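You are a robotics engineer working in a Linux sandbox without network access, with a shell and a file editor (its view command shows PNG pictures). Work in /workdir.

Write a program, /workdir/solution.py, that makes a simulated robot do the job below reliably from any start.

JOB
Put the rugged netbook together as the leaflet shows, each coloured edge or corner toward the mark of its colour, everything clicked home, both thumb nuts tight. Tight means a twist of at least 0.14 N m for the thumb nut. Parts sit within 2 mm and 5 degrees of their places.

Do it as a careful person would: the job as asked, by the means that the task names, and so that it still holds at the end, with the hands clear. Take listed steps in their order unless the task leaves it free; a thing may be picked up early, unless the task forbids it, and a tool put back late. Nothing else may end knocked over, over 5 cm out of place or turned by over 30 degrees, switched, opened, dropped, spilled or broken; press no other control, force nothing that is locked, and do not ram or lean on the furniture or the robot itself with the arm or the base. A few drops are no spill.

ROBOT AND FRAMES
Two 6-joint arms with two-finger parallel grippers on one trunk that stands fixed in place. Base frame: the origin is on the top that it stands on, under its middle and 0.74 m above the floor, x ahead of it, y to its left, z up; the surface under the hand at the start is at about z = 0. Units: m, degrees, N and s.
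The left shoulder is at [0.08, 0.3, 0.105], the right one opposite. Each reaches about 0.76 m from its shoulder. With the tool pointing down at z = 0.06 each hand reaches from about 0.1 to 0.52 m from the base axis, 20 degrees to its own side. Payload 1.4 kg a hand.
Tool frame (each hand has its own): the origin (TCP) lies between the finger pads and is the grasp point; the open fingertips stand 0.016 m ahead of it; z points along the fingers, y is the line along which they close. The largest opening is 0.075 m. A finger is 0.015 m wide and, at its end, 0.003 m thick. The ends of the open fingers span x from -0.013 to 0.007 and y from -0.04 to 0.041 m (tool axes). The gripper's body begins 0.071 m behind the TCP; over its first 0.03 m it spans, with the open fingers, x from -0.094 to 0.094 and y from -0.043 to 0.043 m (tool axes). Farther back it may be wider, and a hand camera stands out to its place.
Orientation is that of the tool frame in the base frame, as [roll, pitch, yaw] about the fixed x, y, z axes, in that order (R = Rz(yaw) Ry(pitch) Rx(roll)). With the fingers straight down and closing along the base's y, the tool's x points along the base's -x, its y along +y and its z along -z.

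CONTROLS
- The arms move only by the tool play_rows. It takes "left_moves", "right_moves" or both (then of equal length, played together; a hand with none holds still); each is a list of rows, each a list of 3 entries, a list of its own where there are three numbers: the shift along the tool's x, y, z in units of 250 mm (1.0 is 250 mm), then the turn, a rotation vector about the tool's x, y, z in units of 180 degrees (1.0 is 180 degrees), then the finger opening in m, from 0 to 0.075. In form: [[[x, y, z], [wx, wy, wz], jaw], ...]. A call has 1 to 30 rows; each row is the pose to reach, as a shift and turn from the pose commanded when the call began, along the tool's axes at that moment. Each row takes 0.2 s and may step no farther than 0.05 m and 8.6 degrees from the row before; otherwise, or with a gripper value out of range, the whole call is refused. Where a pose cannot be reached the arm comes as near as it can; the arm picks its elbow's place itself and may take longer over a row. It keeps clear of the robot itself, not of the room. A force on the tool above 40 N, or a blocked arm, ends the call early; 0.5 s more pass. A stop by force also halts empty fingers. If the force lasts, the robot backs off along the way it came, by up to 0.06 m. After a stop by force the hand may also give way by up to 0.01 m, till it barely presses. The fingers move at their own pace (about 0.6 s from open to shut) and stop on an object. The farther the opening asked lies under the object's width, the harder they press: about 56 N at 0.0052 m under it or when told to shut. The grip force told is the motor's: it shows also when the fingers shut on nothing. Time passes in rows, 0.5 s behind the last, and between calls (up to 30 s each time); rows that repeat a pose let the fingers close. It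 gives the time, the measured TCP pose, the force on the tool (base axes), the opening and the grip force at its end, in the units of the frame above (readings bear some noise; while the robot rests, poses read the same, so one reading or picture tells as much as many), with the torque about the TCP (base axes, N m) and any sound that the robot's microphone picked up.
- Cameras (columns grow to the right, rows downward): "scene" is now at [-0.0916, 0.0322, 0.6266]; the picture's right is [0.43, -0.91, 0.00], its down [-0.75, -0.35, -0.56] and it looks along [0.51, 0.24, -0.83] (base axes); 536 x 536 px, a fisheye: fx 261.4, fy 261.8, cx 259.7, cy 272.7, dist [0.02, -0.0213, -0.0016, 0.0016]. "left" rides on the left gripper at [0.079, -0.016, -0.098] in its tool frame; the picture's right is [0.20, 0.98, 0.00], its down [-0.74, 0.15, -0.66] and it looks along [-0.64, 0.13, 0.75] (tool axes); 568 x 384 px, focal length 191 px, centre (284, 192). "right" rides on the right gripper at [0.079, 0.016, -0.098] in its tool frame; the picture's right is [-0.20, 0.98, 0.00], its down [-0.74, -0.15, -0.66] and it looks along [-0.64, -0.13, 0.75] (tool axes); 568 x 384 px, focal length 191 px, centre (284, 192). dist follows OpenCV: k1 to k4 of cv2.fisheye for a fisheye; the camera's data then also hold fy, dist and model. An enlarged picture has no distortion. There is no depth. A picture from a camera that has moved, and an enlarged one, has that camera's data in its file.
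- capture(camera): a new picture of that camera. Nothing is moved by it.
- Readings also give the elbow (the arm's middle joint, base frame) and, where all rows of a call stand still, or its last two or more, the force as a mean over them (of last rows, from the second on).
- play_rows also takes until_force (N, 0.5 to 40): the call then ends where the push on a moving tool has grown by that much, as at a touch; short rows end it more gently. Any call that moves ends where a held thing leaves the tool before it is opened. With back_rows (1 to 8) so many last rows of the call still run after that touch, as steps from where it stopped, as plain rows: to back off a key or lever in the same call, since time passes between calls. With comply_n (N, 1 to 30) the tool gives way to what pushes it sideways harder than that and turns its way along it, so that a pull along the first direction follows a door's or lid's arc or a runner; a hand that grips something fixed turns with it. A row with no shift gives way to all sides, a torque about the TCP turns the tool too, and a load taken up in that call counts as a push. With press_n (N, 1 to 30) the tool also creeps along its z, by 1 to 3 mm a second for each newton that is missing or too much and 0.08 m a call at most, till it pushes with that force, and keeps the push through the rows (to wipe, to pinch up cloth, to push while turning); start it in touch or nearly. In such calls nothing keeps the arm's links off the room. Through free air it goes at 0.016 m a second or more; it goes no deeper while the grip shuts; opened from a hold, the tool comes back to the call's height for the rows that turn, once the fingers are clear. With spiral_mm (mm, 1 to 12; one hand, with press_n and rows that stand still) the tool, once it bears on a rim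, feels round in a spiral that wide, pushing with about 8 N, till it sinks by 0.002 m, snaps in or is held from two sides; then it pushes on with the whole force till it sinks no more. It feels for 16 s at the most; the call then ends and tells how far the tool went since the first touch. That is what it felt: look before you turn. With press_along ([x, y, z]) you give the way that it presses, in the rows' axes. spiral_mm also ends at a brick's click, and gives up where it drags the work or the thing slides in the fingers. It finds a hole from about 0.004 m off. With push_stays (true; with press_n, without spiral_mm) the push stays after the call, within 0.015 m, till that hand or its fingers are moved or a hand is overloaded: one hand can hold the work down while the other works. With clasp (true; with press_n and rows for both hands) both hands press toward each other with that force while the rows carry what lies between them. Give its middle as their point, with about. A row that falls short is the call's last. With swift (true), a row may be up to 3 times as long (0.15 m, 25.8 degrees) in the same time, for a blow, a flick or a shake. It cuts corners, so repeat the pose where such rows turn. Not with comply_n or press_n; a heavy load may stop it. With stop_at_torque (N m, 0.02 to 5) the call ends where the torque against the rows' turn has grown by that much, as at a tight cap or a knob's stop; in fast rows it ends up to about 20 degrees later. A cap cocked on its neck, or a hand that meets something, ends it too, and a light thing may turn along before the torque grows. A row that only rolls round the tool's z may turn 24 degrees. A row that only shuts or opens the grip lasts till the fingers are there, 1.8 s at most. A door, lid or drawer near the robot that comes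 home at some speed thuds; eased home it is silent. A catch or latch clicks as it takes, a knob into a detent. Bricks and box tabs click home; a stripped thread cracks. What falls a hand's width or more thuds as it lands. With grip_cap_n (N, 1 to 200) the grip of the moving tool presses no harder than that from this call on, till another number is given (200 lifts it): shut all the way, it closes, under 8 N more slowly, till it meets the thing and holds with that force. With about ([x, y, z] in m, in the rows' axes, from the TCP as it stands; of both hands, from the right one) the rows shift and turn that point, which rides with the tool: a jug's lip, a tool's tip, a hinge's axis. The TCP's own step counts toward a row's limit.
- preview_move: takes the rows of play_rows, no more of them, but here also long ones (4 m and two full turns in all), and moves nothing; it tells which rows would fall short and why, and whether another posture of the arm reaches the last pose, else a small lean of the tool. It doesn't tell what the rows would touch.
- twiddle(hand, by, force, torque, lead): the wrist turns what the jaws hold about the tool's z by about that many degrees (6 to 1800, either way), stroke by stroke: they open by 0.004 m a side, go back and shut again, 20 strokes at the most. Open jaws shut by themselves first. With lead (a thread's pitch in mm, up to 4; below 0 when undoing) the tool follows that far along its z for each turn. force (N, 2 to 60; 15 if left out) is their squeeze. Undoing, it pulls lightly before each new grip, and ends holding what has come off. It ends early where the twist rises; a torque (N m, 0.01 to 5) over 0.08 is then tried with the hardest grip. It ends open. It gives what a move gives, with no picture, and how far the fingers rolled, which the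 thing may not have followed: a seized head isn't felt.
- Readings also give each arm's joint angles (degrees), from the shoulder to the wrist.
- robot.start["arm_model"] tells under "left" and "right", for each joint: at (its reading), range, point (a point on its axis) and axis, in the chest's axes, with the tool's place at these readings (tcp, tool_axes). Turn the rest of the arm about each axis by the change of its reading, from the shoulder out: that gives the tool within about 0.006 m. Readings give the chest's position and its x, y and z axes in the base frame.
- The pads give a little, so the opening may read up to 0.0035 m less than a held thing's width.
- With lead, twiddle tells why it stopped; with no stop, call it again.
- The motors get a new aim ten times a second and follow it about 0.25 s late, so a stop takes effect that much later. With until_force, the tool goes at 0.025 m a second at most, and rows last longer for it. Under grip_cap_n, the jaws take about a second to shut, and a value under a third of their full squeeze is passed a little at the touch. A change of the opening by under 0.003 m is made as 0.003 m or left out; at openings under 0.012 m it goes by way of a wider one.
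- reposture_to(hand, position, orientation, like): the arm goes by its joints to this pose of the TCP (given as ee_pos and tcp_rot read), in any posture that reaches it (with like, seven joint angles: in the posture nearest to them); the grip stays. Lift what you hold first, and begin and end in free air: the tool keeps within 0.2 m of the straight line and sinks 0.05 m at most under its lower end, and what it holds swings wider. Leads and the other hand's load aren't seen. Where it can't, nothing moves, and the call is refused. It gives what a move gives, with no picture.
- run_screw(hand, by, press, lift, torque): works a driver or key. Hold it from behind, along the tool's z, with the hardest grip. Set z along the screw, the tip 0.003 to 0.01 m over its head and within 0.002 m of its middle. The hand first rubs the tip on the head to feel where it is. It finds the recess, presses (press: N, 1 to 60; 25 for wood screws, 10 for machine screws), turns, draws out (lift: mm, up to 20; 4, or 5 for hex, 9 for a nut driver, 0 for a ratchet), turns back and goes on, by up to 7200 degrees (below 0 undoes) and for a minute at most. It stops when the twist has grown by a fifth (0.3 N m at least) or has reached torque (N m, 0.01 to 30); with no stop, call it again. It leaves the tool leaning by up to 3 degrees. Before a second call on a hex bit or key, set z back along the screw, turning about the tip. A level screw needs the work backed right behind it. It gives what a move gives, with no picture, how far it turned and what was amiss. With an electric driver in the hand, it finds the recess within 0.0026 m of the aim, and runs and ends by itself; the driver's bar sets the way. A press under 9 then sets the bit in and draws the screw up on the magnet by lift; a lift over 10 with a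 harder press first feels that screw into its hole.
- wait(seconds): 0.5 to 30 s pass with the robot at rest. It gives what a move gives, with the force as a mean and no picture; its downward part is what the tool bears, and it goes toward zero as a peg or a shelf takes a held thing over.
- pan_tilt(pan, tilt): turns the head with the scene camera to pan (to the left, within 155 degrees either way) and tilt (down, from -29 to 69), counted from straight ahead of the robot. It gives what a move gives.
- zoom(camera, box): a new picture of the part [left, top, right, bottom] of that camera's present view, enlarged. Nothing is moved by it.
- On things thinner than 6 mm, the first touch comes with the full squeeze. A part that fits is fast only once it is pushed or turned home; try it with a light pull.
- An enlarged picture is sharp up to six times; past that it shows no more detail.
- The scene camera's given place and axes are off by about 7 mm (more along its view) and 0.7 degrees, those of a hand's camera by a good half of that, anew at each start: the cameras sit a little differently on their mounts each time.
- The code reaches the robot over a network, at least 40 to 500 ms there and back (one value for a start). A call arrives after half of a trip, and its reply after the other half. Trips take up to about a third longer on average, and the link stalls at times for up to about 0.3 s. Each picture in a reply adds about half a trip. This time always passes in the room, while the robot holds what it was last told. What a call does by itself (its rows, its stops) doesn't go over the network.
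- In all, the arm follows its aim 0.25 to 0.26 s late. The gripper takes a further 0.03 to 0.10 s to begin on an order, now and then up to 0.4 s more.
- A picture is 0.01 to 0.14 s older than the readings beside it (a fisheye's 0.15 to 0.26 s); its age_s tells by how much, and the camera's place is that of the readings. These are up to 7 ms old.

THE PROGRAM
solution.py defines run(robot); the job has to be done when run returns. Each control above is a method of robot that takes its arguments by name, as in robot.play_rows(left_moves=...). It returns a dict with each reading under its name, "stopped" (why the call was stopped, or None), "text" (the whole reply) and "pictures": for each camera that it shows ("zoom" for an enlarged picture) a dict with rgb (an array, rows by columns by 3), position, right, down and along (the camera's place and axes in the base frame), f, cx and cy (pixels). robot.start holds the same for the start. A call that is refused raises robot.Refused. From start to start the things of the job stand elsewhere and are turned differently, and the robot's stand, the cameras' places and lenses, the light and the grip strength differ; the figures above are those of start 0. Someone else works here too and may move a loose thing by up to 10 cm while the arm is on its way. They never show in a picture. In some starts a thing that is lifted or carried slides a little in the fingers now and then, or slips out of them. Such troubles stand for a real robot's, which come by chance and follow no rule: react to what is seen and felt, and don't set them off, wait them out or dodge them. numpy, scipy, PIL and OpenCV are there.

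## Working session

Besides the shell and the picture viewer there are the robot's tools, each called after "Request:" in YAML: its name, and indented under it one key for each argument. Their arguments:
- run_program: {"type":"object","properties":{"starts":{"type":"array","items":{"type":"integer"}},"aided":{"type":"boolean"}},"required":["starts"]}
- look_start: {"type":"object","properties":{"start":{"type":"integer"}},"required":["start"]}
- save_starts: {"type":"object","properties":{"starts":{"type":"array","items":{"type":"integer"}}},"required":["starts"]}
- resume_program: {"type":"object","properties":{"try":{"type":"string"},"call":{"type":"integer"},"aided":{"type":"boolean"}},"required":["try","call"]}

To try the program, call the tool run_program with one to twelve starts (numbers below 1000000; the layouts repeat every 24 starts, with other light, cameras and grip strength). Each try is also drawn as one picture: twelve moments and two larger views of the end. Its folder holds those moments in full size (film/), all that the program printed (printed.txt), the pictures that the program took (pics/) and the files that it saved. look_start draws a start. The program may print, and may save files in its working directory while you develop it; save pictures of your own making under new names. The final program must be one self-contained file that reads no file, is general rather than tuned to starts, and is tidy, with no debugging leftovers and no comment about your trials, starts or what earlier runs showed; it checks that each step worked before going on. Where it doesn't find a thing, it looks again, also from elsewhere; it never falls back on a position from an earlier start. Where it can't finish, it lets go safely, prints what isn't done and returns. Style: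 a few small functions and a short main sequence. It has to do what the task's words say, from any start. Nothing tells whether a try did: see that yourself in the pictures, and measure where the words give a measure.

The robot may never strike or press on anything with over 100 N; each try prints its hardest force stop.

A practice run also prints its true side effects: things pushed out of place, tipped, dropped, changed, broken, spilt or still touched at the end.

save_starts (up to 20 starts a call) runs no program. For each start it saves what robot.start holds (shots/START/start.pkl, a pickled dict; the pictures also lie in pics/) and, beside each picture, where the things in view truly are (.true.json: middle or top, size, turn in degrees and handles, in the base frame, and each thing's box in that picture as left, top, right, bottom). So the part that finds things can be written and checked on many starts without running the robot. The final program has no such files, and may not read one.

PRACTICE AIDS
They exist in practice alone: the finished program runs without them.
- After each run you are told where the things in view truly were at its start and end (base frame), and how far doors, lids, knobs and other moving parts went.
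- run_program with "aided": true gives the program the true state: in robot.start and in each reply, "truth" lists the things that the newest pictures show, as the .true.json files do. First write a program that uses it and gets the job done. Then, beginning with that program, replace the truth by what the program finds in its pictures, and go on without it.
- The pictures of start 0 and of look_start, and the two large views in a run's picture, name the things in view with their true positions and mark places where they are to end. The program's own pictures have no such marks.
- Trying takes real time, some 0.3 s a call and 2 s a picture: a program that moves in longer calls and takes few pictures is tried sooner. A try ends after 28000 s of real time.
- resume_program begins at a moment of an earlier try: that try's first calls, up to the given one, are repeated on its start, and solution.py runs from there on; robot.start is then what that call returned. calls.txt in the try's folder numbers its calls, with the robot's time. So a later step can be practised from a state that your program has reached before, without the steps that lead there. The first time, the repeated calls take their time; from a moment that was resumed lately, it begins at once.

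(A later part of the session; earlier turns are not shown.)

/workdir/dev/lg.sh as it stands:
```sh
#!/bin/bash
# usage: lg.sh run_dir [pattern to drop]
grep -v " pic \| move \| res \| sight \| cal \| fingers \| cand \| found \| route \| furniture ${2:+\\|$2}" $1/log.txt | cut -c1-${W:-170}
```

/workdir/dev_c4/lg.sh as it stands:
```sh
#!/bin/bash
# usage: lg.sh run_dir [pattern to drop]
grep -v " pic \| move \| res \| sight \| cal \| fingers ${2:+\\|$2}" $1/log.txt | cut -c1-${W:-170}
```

Request:
run_program:
  starts: [8,1,0,18]
  aided: true

```text
start 8: the program ran to its end; ended at 1673 s after 695 calls; force stops 0; side effects: none; picture: runs/022_start8/film.png
truly, at the start (base frame, m): processor middle [0.214, -0.066, 0.014], turned -6.0 degrees; blower fan middle [0.484, 0.28, 0.006], turned -77.0 degrees; copper heat sink middle [0.363, -0.122, 0.008], turned 106.0 degrees; slim disk middle [0.481, 0.175, 0.005], turned 2.0 degrees; speaker middle [0.517, 0.071, 0.006], turned 85.0 degrees; speaker middle [0.465, 0.031, 0.006], turned -61.0 degrees; service cover middle [0.216, 0.498, 0.006], turned 174.0 degrees; spring clip middle [0.209, -0.252, 0.014], turned -36.0 degrees; blue memory board middle [0.279, -0.093, 0.014], turned -96.0 degrees; blue memory board middle [0.268, -0.198, 0.014], turned -96.0 degrees; wireless card middle [0.207, -0.136, 0.014], turned -96.0 degrees; coin cell middle [0.2, -0.195, 0.014], turned -96.0 degrees; thumb nut middle [0.6, -0.26, 0.005], turned 16.0 degrees; thumb nut middle [0.319, -0.334, 0.005], turned -107.0 degrees; netbook battery middle [0.435, 0.45, 0.01], turned -94.0 degrees; rubber foot middle [0.31, 0.345, 0.007], turned 93.0 degrees
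truly, at the end (base frame, m): blower fan middle [0.303, 0.23, 0.033], turned -91.0 degrees; copper heat sink middle [0.318, 0.203, 0.029], turned -90.0 degrees; slim disk middle [0.481, 0.175, 0.005], turned 2.0 degrees; charging inlet middle [0.548, 0.416, 0.006], turned 55.0 degrees; speaker middle [0.517, 0.071, 0.006], turned 85.0 degrees; speaker middle [0.465, 0.031, 0.006], turned -61.0 degrees; service cover middle [0.216, 0.498, 0.006], turned 174.0 degrees; spring clip middle [0.334, 0.166, 0.035], turned -90.0 degrees; blue memory board middle [0.276, -0.093, 0.014], turned -96.0 degrees; blue memory board middle [0.264, -0.197, 0.014], turned -96.0 degrees; wireless card middle [0.204, -0.135, 0.014], turned -96.0 degrees; coin cell middle [0.197, -0.195, 0.014], turned -96.0 degrees; thumb nut middle [0.319, -0.334, 0.005], turned -107.0 degrees; netbook battery middle [0.398, 0.15, 0.035], turned -91.0 degrees; rubber foot middle [0.31, 0.345, 0.007], turned 93.0 degrees; rubber foot middle [0.354, 0.379, 0.007], turned -177.0 degrees
fan: the left arm was stopped: stopped in row 21 (left hand): the held thing left the tool; the commanded pose is now the measured one
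fan: no fan is seen
fan: no fan is seen
heat sink: the fingers didn't close on the heat sink as they should
clip: the right arm was stopped: stopped in row 4 (right hand): the arm was blocked (hand on something outside); the commanded pose is now the measured one
clip: the right arm was stopped: stopped in row 4 (right hand): the arm was blocked (hand on something outside); the commanded pose is now the measured one
battery: the left arm was stopped: stopped in row 4 (left hand): the held thing left the tool; the commanded pose is now the measured one
battery: no battery is seen
battery: no battery is seen

start 1: the program ran to its end; ended at 1102 s after 526 calls; force stops 0; side effects: none; picture: runs/022_start1/film.png
truly, at the start (base frame, m): processor middle [0.231, -0.007, 0.014], turned -2.0 degrees; blower fan middle [0.438, 0.353, 0.006], turned -165.0 degrees; copper heat sink middle [0.461, -0.166, 0.005], turned -173.0 degrees; slim disk middle [0.445, 0.236, 0.005], turned -1.0 degrees; charging inlet middle [0.415, 0.134, 0.006], turned 32.0 degrees; speaker middle [0.494, -0.053, 0.006], turned -147.0 degrees; speaker middle [0.439, 0.075, 0.006], turned 102.0 degrees; service cover middle [0.096, 0.549, 0.006], turned -132.0 degrees; spring clip middle [0.24, -0.193, 0.014], turned -32.0 degrees; blue memory board middle [0.297, -0.03, 0.014], turned -92.0 degrees; blue memory board middle [0.294, -0.135, 0.014], turned -92.0 degrees; wireless card middle [0.229, -0.077, 0.014], turned -92.0 degrees; coin cell middle [0.227, -0.137, 0.014], turned -92.0 degrees; thumb nut middle [0.215, -0.322, 0.005], turned -86.0 degrees; thumb nut middle [0.299, -0.301, 0.005], turned 121.0 degrees; netbook battery middle [0.384, 0.547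, 0.01], turned -90.0 degrees
truly, at the end (base frame, m): blower fan middle [0.258, 0.278, 0.029], turned -90.0 degrees; copper heat sink middle [0.269, 0.253, 0.029], turned -90.0 degrees; slim disk middle [0.445, 0.236, 0.005], turned -1.0 degrees; charging inlet middle [0.134, -0.019, 0.006], turned 106.0 degrees; speaker middle [0.494, -0.053, 0.006], turned -147.0 degrees; speaker middle [0.439, 0.075, 0.006], turned 102.0 degrees; service cover middle [0.096, 0.549, 0.006], turned -132.0 degrees; spring clip middle [0.24, -0.193, 0.014], turned -32.0 degrees; blue memory board middle [0.237, 0.204, 0.027], turned -90.0 degrees; blue memory board middle [0.294, -0.135, 0.014], turned -92.0 degrees; wireless card middle [0.212, 0.28, 0.027], turned -90.0 degrees; coin cell middle [0.277, 0.167, 0.027], turned -151.0 degrees; thumb nut middle [0.215, -0.322, 0.005], turned -86.0 degrees; thumb nut middle [0.299, -0.301, 0.005], turned 121.0 degrees; netbook battery middle [0.384, 0.547, 0.01], turned -90.0 degrees; rubber foot middle [0.276, 0.394, 0.007], turned -93.0 degrees
inlet: the inlet doesn't lie in its seat
inlet: the right arm was stopped: stopped in row 3 (right hand): the arm was blocked; the commanded pose is now the measured one
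inlet: the right arm was stopped: stopped in row 4 (right hand): the arm was blocked (hand on something outside); the commanded pose is now the measured one

start 0: the program ran to its end; ended at 1021 s after 470 calls; force stops 0; side effects: none; picture: runs/022_start0/film.png
truly, at the start (base frame, m): processor middle [0.176, -0.091, 0.014], turned 7.0 degrees; blower fan middle [0.487, 0.285, 0.006], turned 106.0 degrees; copper heat sink middle [0.374, -0.286, 0.009], turned 82.0 degrees; slim disk middle [0.499, 0.421, 0.005], turned 0.0 degrees; charging inlet middle [0.479, -0.025, 0.006], turned -136.0 degrees; speaker middle [0.139, 0.057, 0.006], turned -3.0 degrees; speaker middle [0.468, 0.171, 0.006], turned 124.0 degrees; service cover middle [0.15, 0.533, 0.006], turned -101.0 degrees; spring clip middle [0.215, -0.272, 0.014], turned -23.0 degrees; blue memory board middle [0.245, -0.102, 0.014], turned -83.0 degrees; blue memory board middle [0.258, -0.206, 0.014], turned -83.0 degrees; wireless card middle [0.185, -0.16, 0.014], turned -83.0 degrees; coin cell middle [0.193, -0.22, 0.014], turned -83.0 degrees; netbook battery middle [0.416, 0.479, 0.01], turned -90.0 degrees; rubber foot middle [0.32, 0.336, 0.007], turned -8.0 degrees; rubber foot middle [0.66, 0.398, 0.007], turned -59.0 degrees
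truly, at the end (base frame, m): processor middle [0.176, -0.091, 0.014], turned 7.0 degrees; blower fan middle [0.487, 0.285, 0.006], turned 106.0 degrees; copper heat sink middle [0.374, -0.286, 0.009], turned 82.0 degrees; speaker middle [0.468, 0.171, 0.006], turned 124.0 degrees; service cover middle [0.289, 0.149, 0.044], turned -90.0 degrees; spring clip middle [0.215, -0.272, 0.014], turned -23.0 degrees; blue memory board middle [0.245, -0.102, 0.014], turned -83.0 degrees; blue memory board middle [0.258, -0.206, 0.014], turned -83.0 degrees; wireless card middle [0.185, -0.16, 0.014], turned -83.0 degrees; coin cell middle [0.193, -0.22, 0.014], turned -83.0 degrees; netbook battery middle [0.398, 0.151, 0.039], turned -89.0 degrees; rubber foot middle [0.222, 0.287, 0.045], turned -56.0 degrees; rubber foot middle [0.159, 0.291, 0.007], turned 154.0 degrees
inlet: the left arm was stopped: stopped in row 4 (left hand): the arm was blocked (hand on something outside); the commanded pose is now the measured one
inlet: the left arm was stopped: stopped in row 4 (left hand): the arm was blocked (hand on something outside); the commanded pose is now the measured one
inlet: the left arm was stopped: stopped in row 4 (left hand): the arm was blocked (hand on something outside); the commanded pose is now the measured one
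battery: the left arm was stopped: stopped in row 4 (left hand): the arm was blocked (hand on something outside); the commanded pose is now the measured one
battery: the left arm was stopped: stopped in row 4 (left hand): the arm was blocked (hand on something outside); the commanded pose is now the measured one
battery: the left arm was stopped: stopped in row 4 (left hand): the arm was blocked (hand on something outside); the commanded pose is now the measured one

start 18: the program ran to its end; ended at 1310 s after 546 calls; force stops 1, the hardest at 40 N; side effects: none; picture: runs/022_start18/film.png
truly, at the start (base frame, m): processor middle [0.232, -0.052, 0.014], turned -3.0 degrees; copper heat sink middle [0.492, -0.225, 0.003], turned -138.0 degrees; slim disk middle [0.475, 0.11, 0.005], turned -12.0 degrees; speaker middle [0.463, -0.049, 0.006], turned -119.0 degrees; speaker middle [0.487, 0.329, 0.006], turned 179.0 degrees; service cover middle [0.21, 0.517, 0.006], turned 76.0 degrees; spring clip middle [0.236, -0.237, 0.014], turned -34.0 degrees; blue memory board middle [0.298, -0.076, 0.014], turned -93.0 degrees; blue memory board middle [0.292, -0.181, 0.014], turned -93.0 degrees; wireless card middle [0.228, -0.122, 0.014], turned -93.0 degrees; coin cell middle [0.225, -0.182, 0.014], turned -93.0 degrees; thumb nut middle [0.318, -0.317, 0.005], turned 77.0 degrees; thumb nut middle [0.226, -0.327, 0.005], turned -11.0 degrees; netbook battery middle [0.411, 0.432, 0.01], turned -91.0 degrees; rubber foot middle [0.451, 0.292, 0.007], turned -58.0 degrees; rubber foot middle [0.359, 0.571, 0.007], turned 113.0 degrees
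truly, at the end (base frame, m): blower fan middle [0.619, 0.457, 0.006], turned 37.0 degrees; copper heat sink middle [0.319, 0.203, 0.029], turned -90.0 degrees; slim disk middle [0.475, 0.11, 0.005], turned -12.0 degrees; charging inlet middle [0.354, 0.059, 0.029], turned -90.0 degrees; speaker middle [0.463, -0.049, 0.006], turned -119.0 degrees; speaker middle [0.487, 0.329, 0.006], turned 179.0 degrees; service cover middle [0.21, 0.517, 0.006], turned 76.0 degrees; spring clip middle [0.224, -0.244, 0.009], turned -22.0 degrees; blue memory board middle [0.297, -0.077, 0.014], turned -93.0 degrees; blue memory board middle [0.291, -0.181, 0.014], turned -93.0 degrees; wireless card middle [0.227, -0.122, 0.014], turned -93.0 degrees; coin cell middle [0.224, -0.182, 0.014], turned -93.0 degrees; thumb nut middle [0.318, -0.317, 0.005], turned 77.0 degrees; thumb nut middle [0.226, -0.327, 0.005], turned -11.0 degrees; netbook battery middle [0.397, 0.151, 0.039], turned -90.0 degrees; rubber foot middle [0.451, 0.292, 0.007], turned -58.0 degrees
fan: no way is found to bring the fan to its seat
fan: no way is found to bring the fan to its seat
fan: no way is found to bring the fan to its seat
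heat sink: the heat sink isn't seen between the fingers
clip: the right arm was stopped: stopped in row 3 (right hand): the arm was blocked (hand on something outside); the commanded pose is now the measured one
clip: the right arm was stopped: stopped in row 4 (right hand): the arm was blocked (hand on something outside); the commanded pose is now the measured one
clip: the fingers didn't close on the clip as they should
inlet: the left arm was stopped: stopped in row 4 (left hand): the force on the tool passed its limit at 40 N (the readings are from after the stop); the commanded pose is now the measured one
inlet: the left arm was stopped: stopped in row 4 (left hand): the arm was blocked (hand on something outside); the commanded pose is now the measured one
inlet: the left arm was stopped: stopped in row 4 (left hand): the arm was blocked (hand on something outside); the commanded pose is now the measured one
battery: the left arm was stopped: stopped in row 4 (left hand): the arm was blocked (hand on something outside); the commanded pose is now the measured one
battery: the left arm was stopped: stopped in row 4 (left hand): the arm was blocked (hand on something outside); the commanded pose is now the measured one
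battery: the left arm was stopped: stopped in row 4 (left hand): the arm was blocked (hand on something outside); the commanded pose is now the measured one
```

```bash
cd /workdir; W=165 dev/lg.sh runs/022_start8 " align \| register \| regauge \| search \| misfit \| direct \| TW \| sweep \|^TRUTH" | cut -c1-165 | head -120
```

```text
119/142 N [289.55 149.54  23.5 ] -90.12 [ 0.97  1.71  0.    0.    0.   -0.6 ]
119/142 head [-7.1   2.35  2.69  0.18  0.68  0.29]
119/215 PREPARED []
119/217 ===== fan left 50.00 strain 1.95 2.39 lean 5.00
169/253 locate fan 0.99 [ 0.63  0.52 -2.55  0.12  0.05 -0.38] [485.61 278.69  -2.55]
169 TRUE fan [484. 280.   6.] -77.0 tilt 0 [0.0, 0.011] mine [485.6 278.7  -2.6]
177/260 gripped [-0.6  -0.01 -0.3   0.07  0.25  0.05] 48.80 50.00 54.70
183.8 REPLY {'stopped': 'stopped in row 21 (left hand): the held thing left the tool; the commanded pose is now the measured one', 'stopped in row 21 (left hand)': '
185/270 MISHAP the left arm was stopped: stopped in row 21 (left hand): the held thing left the tool; the commanded pose is now the measured one
193/282 netbook [ 0.04 -0.    0.    0.    0.   -0.01]
383/505 MISHAP no fan is seen
398/523 netbook [-0.04  0.07  0.    0.    0.   -0.01]
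588/723 MISHAP no fan is seen
603/741 netbook [-0.04  0.12  0.    0.    0.    0.01]
603/741 GAVE UP stop
603/742 ===== processor left 35.00 strain 1.48 3.10 lean 0.00
617/752 locate processor 0.95 [ 2.42 -2.62  2.   -0.22  0.02  0.43] [217.33 -70.16  14.  ]
617 TRUE processor [214. -66.  14.] -6.0 tilt 0 [0.012, 0.015] mine [217.3 -70.2  14. ]
626/760 gripped [-1.31  0.14  0.87  0.02  0.11 -0.  ] 33.60 35.00 54.90
636 TRUE processor [330. 167.  49.] -90.0 tilt 1 [0.047, 0.051] mine [331.7 166.3  48.3]
640 TRUE processor [333. 166.  35.] -90.0 tilt 1 [0.034, 0.037] mine [334.4 165.5  34.1]
653/802 touch 0.80 depth 2.70
653 TRUE processor [333. 166.  28.] -90.0 tilt 1 [0.027, 0.03] mine [334.4 165.4  26.9]
653/803 SEATED 0 0.67 1.49 2.70
656/808 inspect processor 0.78 [-0.22  0.05  0.08  1.01 -0.32  0.41]
656 TRUE processor [334. 166.  27.] -90.0 tilt 0 [0.025, 0.028] mine [335.1 165.7  25.6]
656/808 CHECK processor 0.29 0.25 False
656/809 push left [ 0.2  -0.08  1.82 -2.98 -0.63 -0.26] 1.92 72.08
664/815 pressed 10.00 [-2.23, 1.66, 10.37] False [333.69 164.01  27.75]
665/817 pressed 20.00 [-1.61, 1.27, 21.31] False [333.34 163.51  26.64]
667/819 pressed 32.00 [-0.2, 0.42, 30.23] False [330.42 164.75  21.63]
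668/821 PUSHED -0.05 [ 1.07 -1.07  0.15 -0.38  0.25 -0.18] False
671/824 inspect processor 0.79 [-0.08  0.01  0.03  0.21 -0.    0.05]
671 TRUE processor [334. 166.  27.] -90.0 tilt 0 [0.025, 0.028] mine [335.1 165.8  25.6]
671/824 TESTPRESS processor False
671/826 ===== heat sink left 60.40 strain 1.99 2.74 lean 0.00
680/834 askew 0.53 0.76 [ 4.42 -2.52  4.49  1.95  2.78  3.7 ]
680/834 locate heat sink 0.76 [ 4.23 -2.82  4.49  2.04  2.71 -0.3 ] [342.92 -89.74   7.49]
680 TRUE heat sink [ 363. -122.    8.] 106.0 tilt 3 [0.0, 0.017] mine [342.9 -89.7   7.5]
682/837 locate heat sink 0.76 [-1.13 -0.44  2.04  0.54 -0.71 -0.88] [343.71 -90.57   9.56]
682 TRUE heat sink [ 363. -122.    8.] 106.0 tilt 3 [0.0, 0.017] mine [343.7 -90.6   9.6]
695/847 gripped [ 0.52  0.15  2.78  0.13  0.18 -0.26] 0.00 60.40 42.70
713/867 netbook [-0.03  0.16  0.    0.    0.    0.02]
713/869 ===== heat sink left 60.40 strain 3.10 2.74 lean 0.00
733/883 locate heat sink 0.79 [-13.2    9.7   -1.21   0.29  -0.12   0.64] [ 337.97 -105.96    9.26]
733 TRUE heat sink [ 358. -138.    9.] 106.0 tilt 3 [0.0, 0.017] mine [ 338.  -106.     9.3]
736/886 locate heat sink 0.76 [-0.63  0.93  0.23  1.   -0.75 -0.72] [ 337.27 -106.81    9.55]
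736 TRUE heat sink [ 358. -138.    9.] 106.0 tilt 3 [0.0, 0.017] mine [ 337.3 -106.8    9.6]
736/888 ===== heat sink left 60.40 strain 4.18 2.92 lean 5.00
740/892 locate heat sink 0.76 [ 0.87  0.11 -0.38 -1.46  1.09  0.89] [ 336.91 -106.02    9.16]
740 TRUE heat sink [ 358. -138.    9.] 106.0 tilt 3 [0.0, 0.017] mine [ 336.9 -106.     9.2]
743/894 locate heat sink 0.77 [-1.68  0.03  0.85  0.97 -0.5  -0.63] [ 337.39 -107.59   10.08]
743 TRUE heat sink [ 358. -138.    9.] 106.0 tilt 3 [0.0, 0.017] mine [ 337.4 -107.6   10.1]
750/900 gripped [ 0.79 -0.48  0.51 -0.11 -0.14 -0.13] 58.80 60.40 55.40
766 TRUE heat sink [317. 204.  57.] -90.0 tilt 1 [0.05, 0.064] mine [332.7 166.6  56.2]
772 TRUE heat sink [320. 202.  43.] -90.0 tilt 0 [0.037, 0.05] mine [335.5 164.1  43.5]
779/938 touch 5.18 depth 9.40
781/941 sunk -0.21
781 TRUE heat sink [318. 203.  30.] -90.0 tilt 1 [0.023, 0.037] mine [333.8 165.4  29.2]
781/943 SEATED 0 1.38 1.04 9.40
786/949 inspect heat sink 0.65 [-0.1  -0.9   0.04 -0.1  -0.12  0.45]
786 TRUE heat sink [318. 203.  29.] -90.0 tilt 0 [0.023, 0.034] mine [334.2 165.6  28.5]
786/949 CHECK heat sink 1.02 0.07 False
786/950 push left [-0.53 -3.13  5.59 -8.06  1.95  0.44] 1.61 67.17
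794/957 pressed 10.00 [-1.93, 1.15, 10.4] False [334.54 166.59  32.46]
796/959 pressed 20.00 [-2.37, 1.59, 21.08] False [334.82 166.9   31.64]
798/961 pressed 32.00 [-2.55, 0.72, 30.86] False [332.92 168.63  26.86]
799/963 PUSHED -0.92 [-0.6   1.75 -1.12  0.34  0.45  0.3 ] False
802/968 inspect heat sink 0.65 [-0.09 -0.07  0.11  0.03 -0.11 -0.08]
802 TRUE heat sink [318. 203.  29.] -90.0 tilt 0 [0.023, 0.034] mine [334.1 165.7  28.6]
802/968 TESTPRESS heat sink False
802/968 ===== clip right 10.80 strain 2.68 8.00 lean 15.00
817/981 locate clip 0.86 [-9.15 -1.33 -3.51 -0.    0.04  0.32] [ 200.48 -252.88    8.49]
817 TRUE clip [ 209. -252.   14.] -36.0 tilt 0 [0.012, 0.015] mine [ 200.5 -252.9    8.5]
819/983 locate clip 0.80 [ 0.57  0.9  -0.38 -0.02  0.03  0.55] [ 201.15 -252.05    8.11]
819 TRUE clip [ 209. -252.   14.] -36.0 tilt 0 [0.012, 0.015] mine [ 201.1 -252.     8.1]
832/993 gripped [-0.63 -0.13 -0.42 -0.09  0.24 -0.15] 10.00 10.80 54.50
843 TRUE clip [336. 162.  58.] -90.0 tilt 1 [0.056, 0.061] mine [337.5 160.9  55.7]
857 TRUE clip [332. 167.  46.] -90.0 tilt 1 [0.044, 0.048] mine [334.1 165.6  44.7]
866/1052 touch -0.91 depth -0.10
866 TRUE clip [333. 167.  40.] -89.0 tilt 1 [0.038, 0.041] mine [335.  166.2  38.3]
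866/1054 SEATED 0 0.73 0.61 -0.10
868/1057 pressed 10.00 [-3.24, -4.27, 10.43] False [333.45 168.57  33.17]
870/1060 pressed 15.00 [1.45, 1.34, 18.76] False [332.2  167.96  31.14]
871/1062 pressed 20.00 [-0.47, -0.79, 22.94] False [331.46 166.45  28.84]
872.3 REPLY {'stopped': 'stopped in row 4 (right hand): the arm was blocked (hand on something outside); the commanded pose is now the measured one', 'stopped in row
873/1066 MISHAP the right arm was stopped: stopped in row 4 (right hand): the arm was blocked (hand on something outside); the commanded pose is now the measured one
896/1105 laid [-7.96 -1.11  1.92 -1.16  5.42 -0.22]
907/1122 netbook [-0.05  0.06  0.    0.    0.    0.02]
907/1123 ===== clip right 10.80 strain 3.04 8.18 lean 15.00
920/1132 locate clip 0.85 [-0.92  0.5  -0.48  0.02 -0.06 -0.  ] [ 194.91 -253.02    7.62]
920 TRUE clip [ 203. -252.   14.] -36.0 tilt 0 [0.012, 0.015] mine [ 194.9 -253.     7.6]
933/1142 gripped [-1.1  -0.2  -1.47 -0.08  0.64 -0.16] 10.00 10.80 55.20
944 TRUE clip [336. 163.  62.] -90.0 tilt 1 [0.059, 0.064] mine [338.3 162.6  58.8]
952 TRUE clip [331. 166.  44.] -90.0 tilt 0 [0.042, 0.045] mine [333.1 165.   42.1]
962 TRUE clip [331. 167.  43.] -89.0 tilt 1 [0.041, 0.045] mine [333.2 165.9  41.4]
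969/1208 touch -0.53 depth -1.60
969 TRUE clip [333. 166.  41.] -90.0 tilt 1 [0.039, 0.043] mine [334.1 164.7  39.7]
969/1210 SEATED 0 1.26 0.27 -1.60
972 TRUE clip [331. 164.  48.] -90.0 tilt 1 [0.046, 0.05] mine [332.5 163.3  46.5]
979 TRUE clip [333. 166.  41.] -90.0 tilt 0 [0.039, 0.043] mine [334.5 164.6  40.1]
996/1255 touch 0.58 depth -2.10
996 TRUE clip [334. 166.  42.] -89.0 tilt 1 [0.04, 0.044] mine [335.2 165.   40.4]
996/1257 SEATED 1 0.55 0.61 -2.10
999/1260 pressed 10.00 [-3.4, -4.22, 10.21] False [333.54 166.43  32.55]
1000/1262 pressed 15.00 [-3.29, -4.54, 16.59] False [332.65 165.54  30.84]
1002/1265 pressed 20.00 [-1.11, -1.21, 22.55] False [331.63 163.99  28.11]
1003.2 REPLY {'stopped': 'stopped in row 4 (right hand): the arm was blocked (hand on something outside); the commanded pose is now the measured one', 'stopped in ro
1004/1268 MISHAP the right arm was stopped: stopped in row 4 (right hand): the arm was blocked (hand on something outside); the commanded pose is now the measured on
1027/1306 laid [-7.42 -0.76  3.07 -0.98  5.31 -0.37]
1038/1323 netbook [-0.08  0.03  0.    0.    0.    0.02]
1038/1330 ===== clip right 65.80 strain 3.44 1.89 lean 10.00
1063/1347 locate clip 0.83 [ 4.38 -0.2   1.29  0.    0.03  0.35] [ 193.12 -253.79    8.91]
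1063 TRUE clip [ 197. -251.   14.] -36.0 tilt 0 [0.012, 0.015] mine [ 193.1 -253.8    8.9]
1075/1356 gripped [-1.15  1.27 -0.83  0.39  0.56  0.13] 64.40 65.80 55.10
1098/1392 laid [-3.69 -1.09  3.47 -0.77  1.47 -0.52]
1101/1396 ===== clip left 10.80 strain 1.45 2.28 lean 0.00
1119/1412 locate clip 0.99 [3.81 4.26 4.01 0.05 0.04 0.4 ] [151.27  -4.94   4.01]
1119 TRUE clip [149.  -1.   2.] -121.0 tilt 0 [0.0, 0.003] mine [151.3  -4.9   4. ]
1129/1421 gripped [-0.83 -0.46 -0.02 -0.22  0.39  0.03] 9.60 10.80 54.90
```

```bash
cd /workdir; W=165 dev/lg.sh runs/022_start8 " align \| register \| regauge \| search \| misfit \| direct \| TW \| sweep \|^TRUTH" | cut -c1-150 | sed -n '121,200p'; grep -n "left the tool" -A3 runs/022_start8/texts.txt | cut -c1-600 | head -20
```

```text
1137 TRUE clip [331. 168.  55.] -90.0 tilt 0 [0.053, 0.056] mine [332.1 167.9  55.8]
1140 TRUE clip [333. 166.  40.] -90.0 tilt 2 [0.038, 0.043] mine [333.8 165.7  41.3]
1151/1458 touch 0.01 depth 1.40
1151 TRUE clip [334. 166.  36.] -90.0 tilt 1 [0.034, 0.038] mine [334.3 166.2  37.2]
1151/1459 SEATED 0 1.08 0.88 1.40
1153/1464 pressed 10.00 [-1.39, 0.95, 10.79] False [334.7  166.51  35.35]
1154/1466 pressed 15.00 [-2.62, 1.04, 16.31] False [334.48 166.49  34.95]
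1155.8 REPLY {'heard': 'snap'}
1156/1469 pressed 20.00 [-0.26, 0.34, 20.92] True [334.59 166.12  33.63]
1160/1475 inspect clip 0.91 [-0.9  -0.1   1.69  0.64  1.67 -0.13]
1160 TRUE clip [334. 166.  35.] -90.0 tilt 0 [0.033, 0.036] mine [334.5 166.2  36.2]
1160/1475 CHECK clip 0.94 2.13 True
1160/1476 push left [-0.04 -0.18  2.68 -3.45 -0.24  0.28] 2.02 71.65
1167/1483 pressed 15.00 [-2.44, 1.15, 16.42] True [334.37 164.88  35.69]
1168/1484 PUSHED -0.09 [-0.26 -0.41  0.31 -0.16  0.06 -0.13] True
1172/1489 inspect clip 0.95 [-0.32 -0.05  0.7   0.31  0.44  0.17]
1172 TRUE clip [334. 166.  35.] -90.0 tilt 0 [0.033, 0.036] mine [334.3 166.5  36.9]
1172/1489 CHECK clip 1.22 2.97 True
1172/1489 push left [-0.08  0.49  4.61 -6.31  0.2   0.16] 2.07 71.58
1180/1498 pressed 15.00 [-0.38, -0.12, 15.65] True [334.39 164.43  35.4 ]
1181/1500 PUSHED -0.28 [-0.05 -0.74 -0.18 -0.27  0.16 -0.15] True
1184/1504 inspect clip 0.91 [-0.24 -0.04  0.32  0.15  0.23  0.  ]
1184 TRUE clip [334. 166.  35.] -90.0 tilt 0 [0.033, 0.036] mine [334.2 166.6  37.2]
1184/1504 CHECK clip 1.46 3.37 True
1184/1505 ===== battery left 47.40 strain 1.48 1.73 lean 0.00
1196/1517 askew 0.28 0.33 [ 1.07  4.56  1.47 -6.36  3.47 -8.65]
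1196/1517 locate battery 0.28 [-3.26 27.83  1.51  0.01 -0.03  5.19] [464.35 450.82   1.51]
1196 TRUE battery [464. 405.  10.] -91.0 tilt 0 [0.0, 0.02] mine [464.4 450.8   1.5]
1201/1522 locate battery 1.00 [46.12 29.35 -1.84 -0.01 -0.4   2.3 ] [462.16 401.46  -1.82]
1201 TRUE battery [464. 405.  10.] -91.0 tilt 0 [0.0, 0.02] mine [462.2 401.5  -1.8]
1201/1523 ===== battery left 47.40 strain 1.63 1.63 lean 0.00
1214/1534 locate battery 0.98 [-5.03  3.46  0.36 -0.14  0.89  0.02] [465.79 406.37  -1.5 ]
1214 TRUE battery [464. 405.  10.] -91.0 tilt 0 [0.0, 0.02] mine [465.8 406.4  -1.5]
1220/1539 gripped [-1.35  0.3  -0.17  0.16  0.06  0.12] 47.60 47.40 54.80
1228 TRUE battery [393. 145.  67.] -90.0 tilt 0 [0.057, 0.077] mine [394.6 143.9  56.4]
1231 TRUE battery [395. 153.  49.] -90.0 tilt 1 [0.038, 0.06] mine [396.4 150.9  38.7]
1244/1573 touch 8.31 depth 10.30
1247/1578 wiggled 8.31
1249/1580 sunk 8.30
1250/1582 pressed 6.00 [-2.07, 0.94, 5.74] False [397.81 151.36  56.08]
1251/1583 eased 9.52
1251 TRUE battery [396. 152.  48.] -90.0 tilt 0 [0.038, 0.058] mine [397.  150.   37.4]
1251/1585 SEATED 0 0.92 9.67 10.30
1254 TRUE battery [394. 153.  58.] -90.0 tilt 1 [0.047, 0.069] mine [394.7 151.7  47.8]
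1257 TRUE battery [395. 152.  54.] -90.0 tilt 1 [0.043, 0.065] mine [395.9 150.6  43.9]
1258.9 REPLY {'stopped': 'stopped in row 4 (left hand): the held thing left the tool; the commanded pose is now the measured one', 'stopped in row 4 (
1260/1598 MISHAP the left arm was stopped: stopped in row 4 (left hand): the held thing left the tool; the commanded pose is now the measured one
1274/1615 netbook [-0.08 -0.05  0.    0.    0.    0.01]
1459/1816 MISHAP no battery is seen
1475/1835 netbook [-0.1  -0.12  0.    0.    0.    0.03]
1655/2032 MISHAP no battery is seen
1670/2052 netbook [-0.02 -0.11  0.    0.    0.    0.03]
1670/2052 GAVE UP stop
1670/2052 END
707:stopped in row 21 (left hand): the held thing left the tool; the commanded pose is now the measured one
708-
709-t: 184.6
710-left_ee_pos: [0.2999, 0.2313, 0.0679]
--
9288:stopped in row 4 (left hand): the held thing left the tool; the commanded pose is now the measured one
9289-
9290-t: 1259.7
9291-left_ee_pos: [0.3989, 0.1499, 0.0814]
```

```bash
cd /workdir; grep -h "blocked\|passed its limit" -B24 runs/022_start18/texts.txt | grep "mean force\|ft_force\|stopped\|ee_pos\|torque" | cut -c1-400 | head -8; grep -n "blocked" runs/022_start0/texts.txt | head -2 | cut -c1-900; grep -h " pressed \|blocked\|passed its\|snap\|=====" runs/022_start{0,18,1}/log.txt | grep -v MISHAP | cut -c1-110
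```

```text
left_ee_pos: [0.3263, 0.3005, 0.4413]
left_ft_force: [-0.2, 0.1, -0.2]
left_mean force: [-0.3, 0.01, 0.21]
left_torque: [0.0, 0.02, -0.01]
right_ee_pos: [0.3312, 0.1664, 0.0458]
right_ft_force: [0.1, -2.2, 4.0]
right_mean force: [-5.34, -7.06, 30.29]
right_torque: [-0.11, 0.05, 0.01]
3048:stopped in row 4 (left hand): the arm was blocked (hand on something outside); the commanded pose is now the measured one
3433:stopped in row 4 (left hand): the arm was blocked (hand on something outside); the commanded pose is now the measured one
315/421 ===== speaker left 56.00 strain 1.46 2.65 lean 0.00
373/486 pressed 10.00 [-1.81, 0.14, 8.8] False [236.58 225.15  36.02]
374/488 pressed 20.00 [-1.6, -0.23, 17.78] False [237.08 225.26  35.42]
376/490 pressed 32.00 [-0.95, -0.2, 29.04] False [236.79 225.5   32.99]
381/496 ===== inlet left 13.80 strain 4.18 4.18 lean 20.00
423/548 pressed 6.00 [-2.0, 1.53, 7.81] False [359.54  52.11  36.13]
441/577 pressed 10.00 [-1.14, 1.04, 10.2] False [357.86  52.93  30.13]
443/579 pressed 15.00 [-2.86, 1.83, 16.33] False [357.51  53.25  29.4 ]
444/581 pressed 20.00 [-2.15, 1.31, 21.57] False [356.97  53.12  28.66]
446/583 pressed 26.00 [-1.42, 1.42, 25.5] False [354.39  55.22  22.9 ]
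447/585 pressed 32.00 [-3.34, 2.75, 32.61] False [353.64  55.28  22.07]
465/604 pressed 10.00 [0.11, -0.07, 10.62] False [356.98  54.55  37.75]
466/606 pressed 15.00 [-0.6, 0.53, 16.03] False [356.98  54.85  36.85]
467/607 pressed 20.00 [0.22, 0.19, 21.75] False [357.48  55.16  36.14]
469/609 pressed 26.00 [-0.69, 0.34, 27.33] False [356.05  56.09  32.39]
470/611 pressed 32.00 [-0.88, 1.58, 32.91] False [355.98  56.85  29.76]
471.5 REPLY {'stopped': 'stopped in row 4 (left hand): the arm was blocked (hand on something outside); the co
505/646 pressed 10.00 [-0.15, -0.41, 11.55] False [354.22  53.94  37.81]
506/648 pressed 15.00 [-2.01, 1.44, 15.87] False [354.44  54.84  35.99]
508/650 pressed 20.00 [-2.24, 1.4, 20.71] False [354.17  55.66  33.55]
509/651 pressed 26.00 [0.15, 0.26, 26.23] False [352.73  57.66  28.37]
510/654 pressed 32.00 [-0.93, 1.05, 32.66] False [352.81  58.01  26.85]
511.7 REPLY {'stopped': 'stopped in row 4 (left hand): the arm was blocked (hand on something outside); the co
546/688 pressed 10.00 [-0.5, 0.97, 10.84] False [355.46  55.34  34.52]
547/690 pressed 15.00 [0.31, 0.56, 16.37] False [355.06  55.29  33.91]
548/691 pressed 20.00 [-2.0, 1.18, 21.21] False [355.26  56.02  33.1 ]
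550/693 pressed 26.00 [-2.38, 1.85, 25.23] False [353.4   57.2   27.72]
551/695 pressed 32.00 [-1.81, 1.5, 32.24] False [353.08  57.56  26.8 ]
552.6 REPLY {'stopped': 'stopped in row 4 (left hand): the arm was blocked (hand on something outside); the co
566/714 ===== disk left 54.00 strain 2.72 2.31 lean 0.00
633/785 pressed 10.00 [-2.83, 2.14, 11.21] False [299.94  66.36  31.15]
634/787 pressed 20.00 [-2.35, 1.72, 21.76] False [300.55  66.5   30.24]
636/789 pressed 32.00 [-3.1, 1.72, 30.95] False [298.66  68.53  24.93]
641/796 ===== cover left 13.00 strain 1.55 2.32 lean 5.00
694/858 pressed 6.00 [-3.65, 1.62, 7.19] False [289.71 144.23  44.37]
707/877 pressed 8.00 [-2.54, 0.94, 9.52] False [290.04 148.    52.22]
720/892 pressed 10.00 [-1.92, 0.8, 11.45] False [290.05 146.17  50.91]
722/895 pressed 20.00 [-1.79, 0.58, 20.35] False [289.15 146.27  48.76]
723/897 pressed 32.00 [-1.37, 0.94, 31.18] False [287.24 147.22  45.49]
728/906 ===== battery left 47.40 strain 1.49 2.28 lean 0.00
738/916 ===== battery left 47.40 strain 2.27 2.24 lean 5.00
752/929 ===== battery left 47.40 strain 2.55 2.27 lean 0.00
810/1004 pressed 10.00 [-2.28, 1.05, 8.2] False [398.83 145.27  44.88]
812/1006 pressed 15.00 [-4.35, 1.79, 13.39] False [398.84 145.71  44.58]
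813/1009 pressed 20.00 [-5.39, 1.41, 18.85] False [398.88 146.26  44.06]
814/1011 pressed 26.00 [-4.0, 1.04, 22.84] False [397.39 146.76  38.97]
816/1013 pressed 32.00 [-4.95, 1.49, 28.82] False [396.24 147.6   36.12]
830/1033 pressed 10.00 [-2.35, 0.75, 12.49] False [398.12 145.03  48.19]
832/1034 pressed 15.00 [-1.96, 0.39, 17.68] False [398.11 144.88  47.58]
833/1037 pressed 20.00 [-2.01, 0.22, 23.57] False [397.68 145.63  46.57]
834/1039 pressed 26.00 [-2.93, 0.29, 26.63] False [395.59 146.21  41.48]
836/1041 pressed 32.00 [-3.36, 0.83, 34.05] False [395.58 146.45  40.78]
837.1 REPLY {'stopped': 'stopped in row 4 (left hand): the arm was blocked (hand on something outside); the co
876/1084 pressed 10.00 [-3.31, 0.93, 12.02] False [399.73 145.4   47.39]
877/1086 pressed 15.00 [-3.04, 1.25, 16.96] False [399.59 145.35  46.87]
879/1087 pressed 20.00 [-2.12, 0.41, 22.59] False [399.43 145.91  45.84]
880/1089 pressed 26.00 [-3.08, 0.4, 26.03] False [397.09 146.91  40.55]
881/1091 pressed 32.00 [-4.02, 0.87, 33.23] False [397.18 147.24  39.54]
882.7 REPLY {'stopped': 'stopped in row 4 (left hand): the arm was blocked (hand on something outside); the co
920/1134 pressed 10.00 [-1.42, 0.36, 11.67] False [401.23 146.18  49.31]
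921/1136 pressed 15.00 [-2.37, 0.46, 17.01] False [401.09 146.7   48.69]
923/1138 pressed 20.00 [-3.37, 0.44, 21.85] False [401.06 147.04  48.17]
924/1140 pressed 26.00 [-3.11, 0.02, 26.09] False [398.75 148.3   42.46]
926/1142 pressed 32.00 [-3.26, 0.64, 33.03] False [398.3  147.56  41.64]
926.9 REPLY {'stopped': 'stopped in row 4 (left hand): the arm was blocked (hand on something outside); the co
941/1174 ===== foot left 18.00 strain 2.54 3.27 lean 5.00
1008/1245 pressed 10.00 [-1.36, 0.21, 10.24] False [226.86 282.91  50.52]
1009.1 REPLY {'heard': 'snap'}
1009/1247 pressed 15.00 [-1.66, 0.1, 16.04] True [226.51 283.21  50.11]
188/451 ===== processor left 35.00 strain 1.44 3.09 lean 0.00
317/529 ===== heat sink right 40.20 strain 4.30 6.32 lean 25.00
406/623 pressed 6.00 [-3.71, -5.73, 4.44] False [329.87 172.55  33.29]
447/674 ===== heat sink right 40.20 strain 4.32 6.80 lean 25.00
532/764 ===== clip right 10.80 strain 2.45 8.02 lean 15.00
601/857 pressed 10.00 [-3.5, -4.99, 9.37] False [327.92 170.39  32.62]
603/860 pressed 15.00 [-1.17, -1.33, 16.54] False [328.32 169.94  31.57]
605/863 pressed 20.00 [-1.9, -2.45, 21.61] False [327.98 169.29  29.17]
606/866 pressed 26.00 [-2.85, -3.9, 26.85] False [326.77 168.29  22.16]
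607.7 REPLY {'stopped': 'stopped in row 3 (right hand): the arm was blocked (hand on something outside); the c
647/933 ===== clip right 10.80 strain 3.30 8.01 lean 20.00
724/1040 pressed 10.00 [-1.77, -2.72, 11.63] False [326.01 171.64  32.67]
726/1043 pressed 15.00 [-4.65, -5.67, 17.87] False [326.12 170.67  30.73]
727/1046 pressed 20.00 [-0.61, -1.03, 23.88] False [324.93 169.17  27.97]
729.0 REPLY {'stopped': 'stopped in row 4 (right hand): the arm was blocked (hand on something outside); the c
768/1110 ===== clip left 65.80 strain 5.82 5.36 lean 25.00
822/1163 ===== inlet left 13.80 strain 2.36 2.04 lean 10.00
888/1218 ===== inlet left 13.80 strain 2.57 2.86 lean 0.00
941/1266 pressed 10.00 [-3.66, 2.48, 10.61] False [346.56  62.32  27.37]
942/1268 pressed 15.00 [-3.39, 2.14, 15.86] False [346.46  62.48  26.43]
944/1270 pressed 20.00 [-2.95, 1.15, 20.87] False [346.38  63.03  25.58]
946/1271 pressed 26.00 [-2.47, 0.37, 27.25] False [345.37  64.16  23.41]
947/1273 pressed 32.00 [-2.57, 0.52, 31.92] False [344.23  64.71  19.23]
963/1289 pressed 10.00 [-0.11, 0.12, 10.58] False [349.34  62.38  36.98]
965/1291 pressed 15.00 [-1.17, 1.14, 15.58] False [348.82  62.35  36.11]
967/1293 pressed 20.00 [-1.93, 1.74, 21.36] False [349.05  62.38  35.24]
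968.2 REPLY {'stopped': 'stopped in row 4 (left hand): the force on the tool passed its limit at 40 N (the rea
1009/1334 pressed 10.00 [-0.52, 0.54, 11.1] False [347.92  59.33  34.  ]
1010/1336 pressed 15.00 [-1.49, 1.36, 16.25] False [347.66  59.72  33.42]
1012/1338 pressed 20.00 [-1.67, 1.7, 21.26] False [347.34  60.22  32.26]
1014/1340 pressed 26.00 [-1.27, 1.59, 25.56] False [345.27  61.88  26.8 ]
1015/1342 pressed 32.00 [-2.59, 2.02, 32.57] False [345.35  62.05  25.21]
1016.8 REPLY {'stopped': 'stopped in row 4 (left hand): the arm was blocked (hand on something outside); the c
1062/1389 pressed 10.00 [-2.47, 1.82, 11.3] False [346.62  60.66  34.2 ]
1064/1391 pressed 15.00 [-1.72, 1.82, 16.82] False [346.41  60.24  33.1 ]
1066/1393 pressed 20.00 [-1.26, 1.13, 22.53] False [345.96  60.29  32.12]
1067/1395 pressed 26.00 [-1.48, 0.48, 26.36] False [343.68  61.89  26.47]
1069/1397 pressed 32.00 [-2.04, 1.51, 33.07] False [343.47  61.27  25.47]
1070.7 REPLY {'stopped': 'stopped in row 4 (left hand): the arm was blocked (hand on something outside); the c
1089/1421 ===== battery left 47.40 strain 1.56 1.59 lean 0.00
1144/1482 pressed 10.00 [-0.63, -0.05, 8.8] False [390.92 153.31  48.14]
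1146/1485 pressed 15.00 [-1.73, 0.61, 13.38] False [390.6  152.88  47.55]
1147/1488 pressed 20.00 [-2.98, 1.43, 18.09] False [390.68 153.01  46.58]
1149/1490 pressed 26.00 [-2.15, 0.89, 24.59] False [390.34 152.48  45.52]
1151/1493 pressed 32.00 [-1.29, 0.26, 27.87] False [388.1  153.61  39.7 ]
1171/1517 pressed 10.00 [-1.82, 0.62, 11.82] False [390.84 154.05  47.69]
1173/1519 pressed 15.00 [-2.86, 1.62, 17.3] False [390.39 153.07  46.81]
1175/1521 pressed 20.00 [-2.53, 1.32, 22.4] False [390.18 152.9   45.93]
1176/1523 pressed 26.00 [-1.78, 0.86, 26.29] False [388.13 153.4   41.29]
1178/1525 pressed 32.00 [-2.04, 0.83, 32.91] False [387.49 153.26  39.44]
1179.6 REPLY {'stopped': 'stopped in row 4 (left hand): the arm was blocked (hand on something outside); the c
1224/1569 pressed 10.00 [-2.37, 1.08, 12.31] False [390.36 153.69  48.36]
1226/1571 pressed 15.00 [-2.16, 1.0, 17.21] False [389.89 153.1   47.18]
1228/1573 pressed 20.00 [-2.16, 1.2, 22.86] False [389.   152.61  46.31]
1229/1575 pressed 26.00 [-0.02, 0.54, 26.1] False [386.67 153.82  40.92]
1231/1576 pressed 32.00 [-2.21, 0.7, 33.24] False [386.43 153.7   39.74]
1232.8 REPLY {'stopped': 'stopped in row 4 (left hand): the arm was blocked (hand on something outside); the c
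1279/1622 pressed 10.00 [-2.69, 1.63, 11.39] False [392.89 152.83  47.98]
1281/1623 pressed 15.00 [-2.78, 1.3, 16.59] False [392.34 152.57  47.41]
1282/1625 pressed 20.00 [-1.17, 0.4, 21.71] False [391.21 152.62  46.05]
1284/1627 pressed 26.00 [-0.52, 0.24, 26.2] False [389.51 153.41  41.05]
1286/1629 pressed 32.00 [-2.62, 1.05, 32.58] False [388.97 153.    39.67]
1287.5 REPLY {'stopped': 'stopped in row 4 (left hand): the arm was blocked (hand on something outside); the c
178/267 ===== fan left 50.00 strain 1.49 2.47 lean 0.00
232/328 pressed 6.00 [-0.86, -0.62, 4.3] False [252.06 281.33  27.72]
238/339 ===== processor left 35.00 strain 1.40 3.21 lean 0.00
293/418 pressed 6.00 [-0.37, -0.1, 7.59] False [277.41 217.75  26.35]
322/470 ===== heat sink right 40.20 strain 4.32 7.47 lean 25.00
383/534 pressed 6.00 [0.09, 0.73, 8.17] False [277.3  212.12  28.59]
390/546 ===== coin cell left 20.00 strain 1.53 4.18 lean 0.00
459/625 pressed 10.00 [-1.7, 0.6, 9.37] False [270.92 169.43  30.37]
460.8 REPLY {'heard': 'snap'}
461/627 pressed 15.00 [-0.93, 0.31, 15.15] True [271.1  169.25  28.89]
475/642 pressed 15.00 [-1.57, 0.82, 14.54] True [271.18 168.8   28.73]
481/650 ===== wireless card left 30.00 strain 2.68 4.63 lean 15.00
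565.8 REPLY {'heard': 'snap'}
568/776 pressed 10.00 [-0.64, -1.1, 8.3] True [207.17 282.6   29.69]
582/791 pressed 15.00 [-0.87, -0.93, 14.37] True [205.06 282.74  28.69]
587/799 ===== memory left 29.90 strain 1.48 3.01 lean 0.00
659/890 pressed 10.00 [-0.91, -0.05, 9.61] False [231.93 204.66  30.37]
660.9 REPLY {'heard': 'snap'}
661/892 pressed 15.00 [-2.06, 0.32, 15.69] True [231.6  204.67  28.6 ]
676/909 pressed 15.00 [-1.98, -0.5, 15.79] True [231.73 205.3   28.76]
682/923 ===== inlet left 13.80 strain 1.73 2.76 lean 5.00
732/974 ===== inlet left 13.80 strain 1.66 2.79 lean 0.00
790/1038 pressed 10.00 [-2.13, 0.73, 10.66] False [297.42 111.84  29.17]
792/1040 pressed 15.00 [-2.23, 0.95, 15.91] False [297.33 111.88  28.69]
794/1042 pressed 20.00 [-2.63, 1.26, 21.28] False [297.4  112.07  27.91]
795/1045 pressed 26.00 [-2.72, 0.84, 26.09] False [296.9  112.71  25.52]
797/1047 pressed 32.00 [-3.66, 1.51, 31.0] False [295.28 113.74  22.65]
810/1063 pressed 10.00 [-2.18, 1.48, 11.27] False [297.68 111.98  33.83]
812/1065 pressed 15.00 [-2.06, 1.16, 16.82] False [297.5  111.73  33.15]
813/1067 pressed 20.00 [-1.5, 1.5, 22.43] False [297.4  111.86  32.66]
815/1070 pressed 26.00 [-1.02, 0.32, 27.28] False [296.63 112.83  30.37]
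816/1072 pressed 32.00 [-2.24, 1.2, 32.18] False [295.53 114.07  26.94]
818/1074 pressed 38.00 [-2.8, 1.57, 39.1] False [295.91 114.14  25.99]
833/1089 pressed 10.00 [-3.08, 1.46, 10.61] False [300.02 112.13  33.75]
834/1091 pressed 15.00 [-1.94, 0.48, 16.62] False [299.98 112.46  33.08]
836/1093 pressed 20.00 [-2.26, 0.59, 21.76] False [300.   112.52  32.15]
838/1095 pressed 26.00 [-0.83, -0.05, 27.32] False [298.22 113.32  30.13]
839/1098 pressed 32.00 [-2.05, 0.78, 31.1] False [297.65 114.28  26.68]
841/1100 pressed 38.00 [-1.78, 0.39, 38.12] False [297.76 114.22  25.9 ]
859/1125 ===== inlet right 13.80 strain 5.79 3.97 lean 15.00
927/1197 pressed 10.00 [0.2, 0.56, 11.74] False [299.92 110.76  28.25]
929/1199 pressed 15.00 [-2.8, -4.41, 16.14] False [299.3  110.59  27.35]
930/1201 pressed 20.00 [-2.51, -2.97, 21.45] False [299.01 110.53  26.45]
932/1204 pressed 26.00 [-0.63, -0.78, 26.92] False [297.6  108.32  19.31]
933.0 REPLY {'stopped': 'stopped in row 3 (right hand): the arm was blocked; the commanded pose is now the mea
982/1260 ===== inlet right 13.80 strain 1.71 3.22 lean 5.00
1046/1326 pressed 6.00 [-2.39, -3.68, 6.94] False [294.42 110.79  30.14]
1051/1333 pressed 10.00 [-3.48, -5.27, 10.49] False [293.2  110.51  29.  ]
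1052/1335 pressed 15.00 [-2.25, -3.84, 16.01] False [291.53 109.63  25.57]
1054/1337 pressed 20.00 [-1.54, -3.04, 21.55] False [290.46 108.68  24.06]
1055/1340 pressed 26.00 [-1.38, -1.75, 26.61] False [289.29 106.54  17.64]
1056.6 REPLY {'stopped': 'stopped in row 4 (right hand): the arm was blocked (hand on something outside); the 
```

```bash
cd /workdir; for r in 0 18; do grep -h "TRUE battery\|pic\|SEATED\|touch\|sunk\|CHECK batt" runs/022_start$r/log.txt | awk '/TRUE battery/{f=1} f' | cut -c1-110 | head -24 | grep -v "TRUE foot"; echo; done; grep -h "^TRUTH" runs/022_start0/log.txt | cut -c1-400; ls runs/022_start0/film
```

```text
735 TRUE battery [402. 544.  10.] -88.0 tilt 0 [0.0, 0.02] mine [415.7 500.1   1.4]
735/912 pic 43 locate
738 TRUE battery [402. 544.  10.] -88.0 tilt 0 [0.0, 0.02] mine [415.5 502.    1. ]
738/915 pic 44 locate
752 TRUE battery [402. 544.  10.] -88.0 tilt 0 [0.0, 0.02] mine [416.4 527.6   1. ]
752/928 pic 45 locate
767 TRUE battery [402. 544.  10.] -88.0 tilt 0 [0.0, 0.02] mine [415.9 528.2  -0.2]
767/942 pic 46 locate
785/962 pic 47 held
785 TRUE battery [397. 155.  66.] -89.0 tilt 1 [0.055, 0.077] mine [397.6 146.8  55.8]
791/973 pic 48 held
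791 TRUE battery [397. 153.  52.] -89.0 tilt 0 [0.042, 0.063] mine [396.8 145.5  42.2]
805/995 touch 5.99 depth 10.30
807/998 sunk 1.47
807/1000 pic 49 held
807 TRUE battery [398. 153.  40.] -89.0 tilt 5 [0.02, 0.059] mine [397.6 145.5  31.4]
807/1000 SEATED 0 0.85 4.86 10.30
820 TRUE battery [398. 153.  39.] -89.0 tilt 5 [0.02, 0.058] mine [399.  144.2  20.6]
820/1021 pic 50 inspect
820/1021 CHECK battery 1.16 0.55 False
851/1061 CHECK battery 1.16 0.55 False
865 TRUE battery [398. 152.  39.] -89.0 tilt 5 [0.02, 0.058] mine [396.9 145.9  22.4]
865/1072 pic 51 inspect
896/1112 CHECK battery 1.64 2.19 False

1105 TRUE battery [411. 432.  10.] -91.0 tilt 0 [0.0, 0.02] mine [403.  436.1  -0.4]
1105/1432 pic 38 locate
1125/1454 pic 39 held
1125 TRUE battery [395. 149.  63.] -90.0 tilt 1 [0.052, 0.075] mine [389.5 152.7  52.9]
1129/1460 pic 40 held
1129 TRUE battery [396. 151.  52.] -90.0 tilt 1 [0.041, 0.064] mine [390.6 154.1  41.5]
1139/1473 touch 5.88 depth 10.30
1141/1476 sunk -0.06
1141/1478 pic 41 held
1141 TRUE battery [397. 152.  39.] -90.0 tilt 5 [0.02, 0.058] mine [391.2 155.4  28.2]
1141/1478 SEATED 0 1.28 1.89 10.30
1156 TRUE battery [397. 152.  39.] -90.0 tilt 5 [0.02, 0.058] mine [392.1 155.1  22.9]
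1156/1501 pic 42 inspect
1156/1501 CHECK battery 1.58 3.67 False
1196/1546 CHECK battery 1.58 3.67 False
1215 TRUE battery [397. 152.  39.] -90.0 tilt 5 [0.02, 0.058] mine [389.9 154.2  24.8]
1215/1560 pic 43 inspect
1252/1599 CHECK battery 1.27 6.42 False
1270 TRUE battery [397. 151.  39.] -90.0 tilt 5 [0.02, 0.058] mine [390.2 155.   25.8]
1270/1613 pic 44 inspect

TRUTH [{'name': 'processor', 'centre': [0.176, -0.091, 0.014], 'size': [0.035, 0.035, 0.003], 'yaw': 7.0, 'tilt': 0, 'foot_top_z': [0.012, 0.015]}, {'name': 'blower fan', 'centre': [0.487, 0.285, 0.006], 'size': [0.05, 0.05, 0.011], 'yaw': 106.0, 'tilt': 0, 'foot_top_z': [0.0, 0.011]}, {'name': 'copper heat sink', 'centre': [0.374, -0.286, 0.009], 'size': [0.134, 0.071, 0.011], 'yaw': 82.0, 'tilt'
00_0s.png
01_27s.png
02_69s.png
03_96s.png
04_185s.png
05_236s.png
06_346s.png
07_432s.png
08_598s.png
09_746s.png
10_967s.png
11_1021s.png
```

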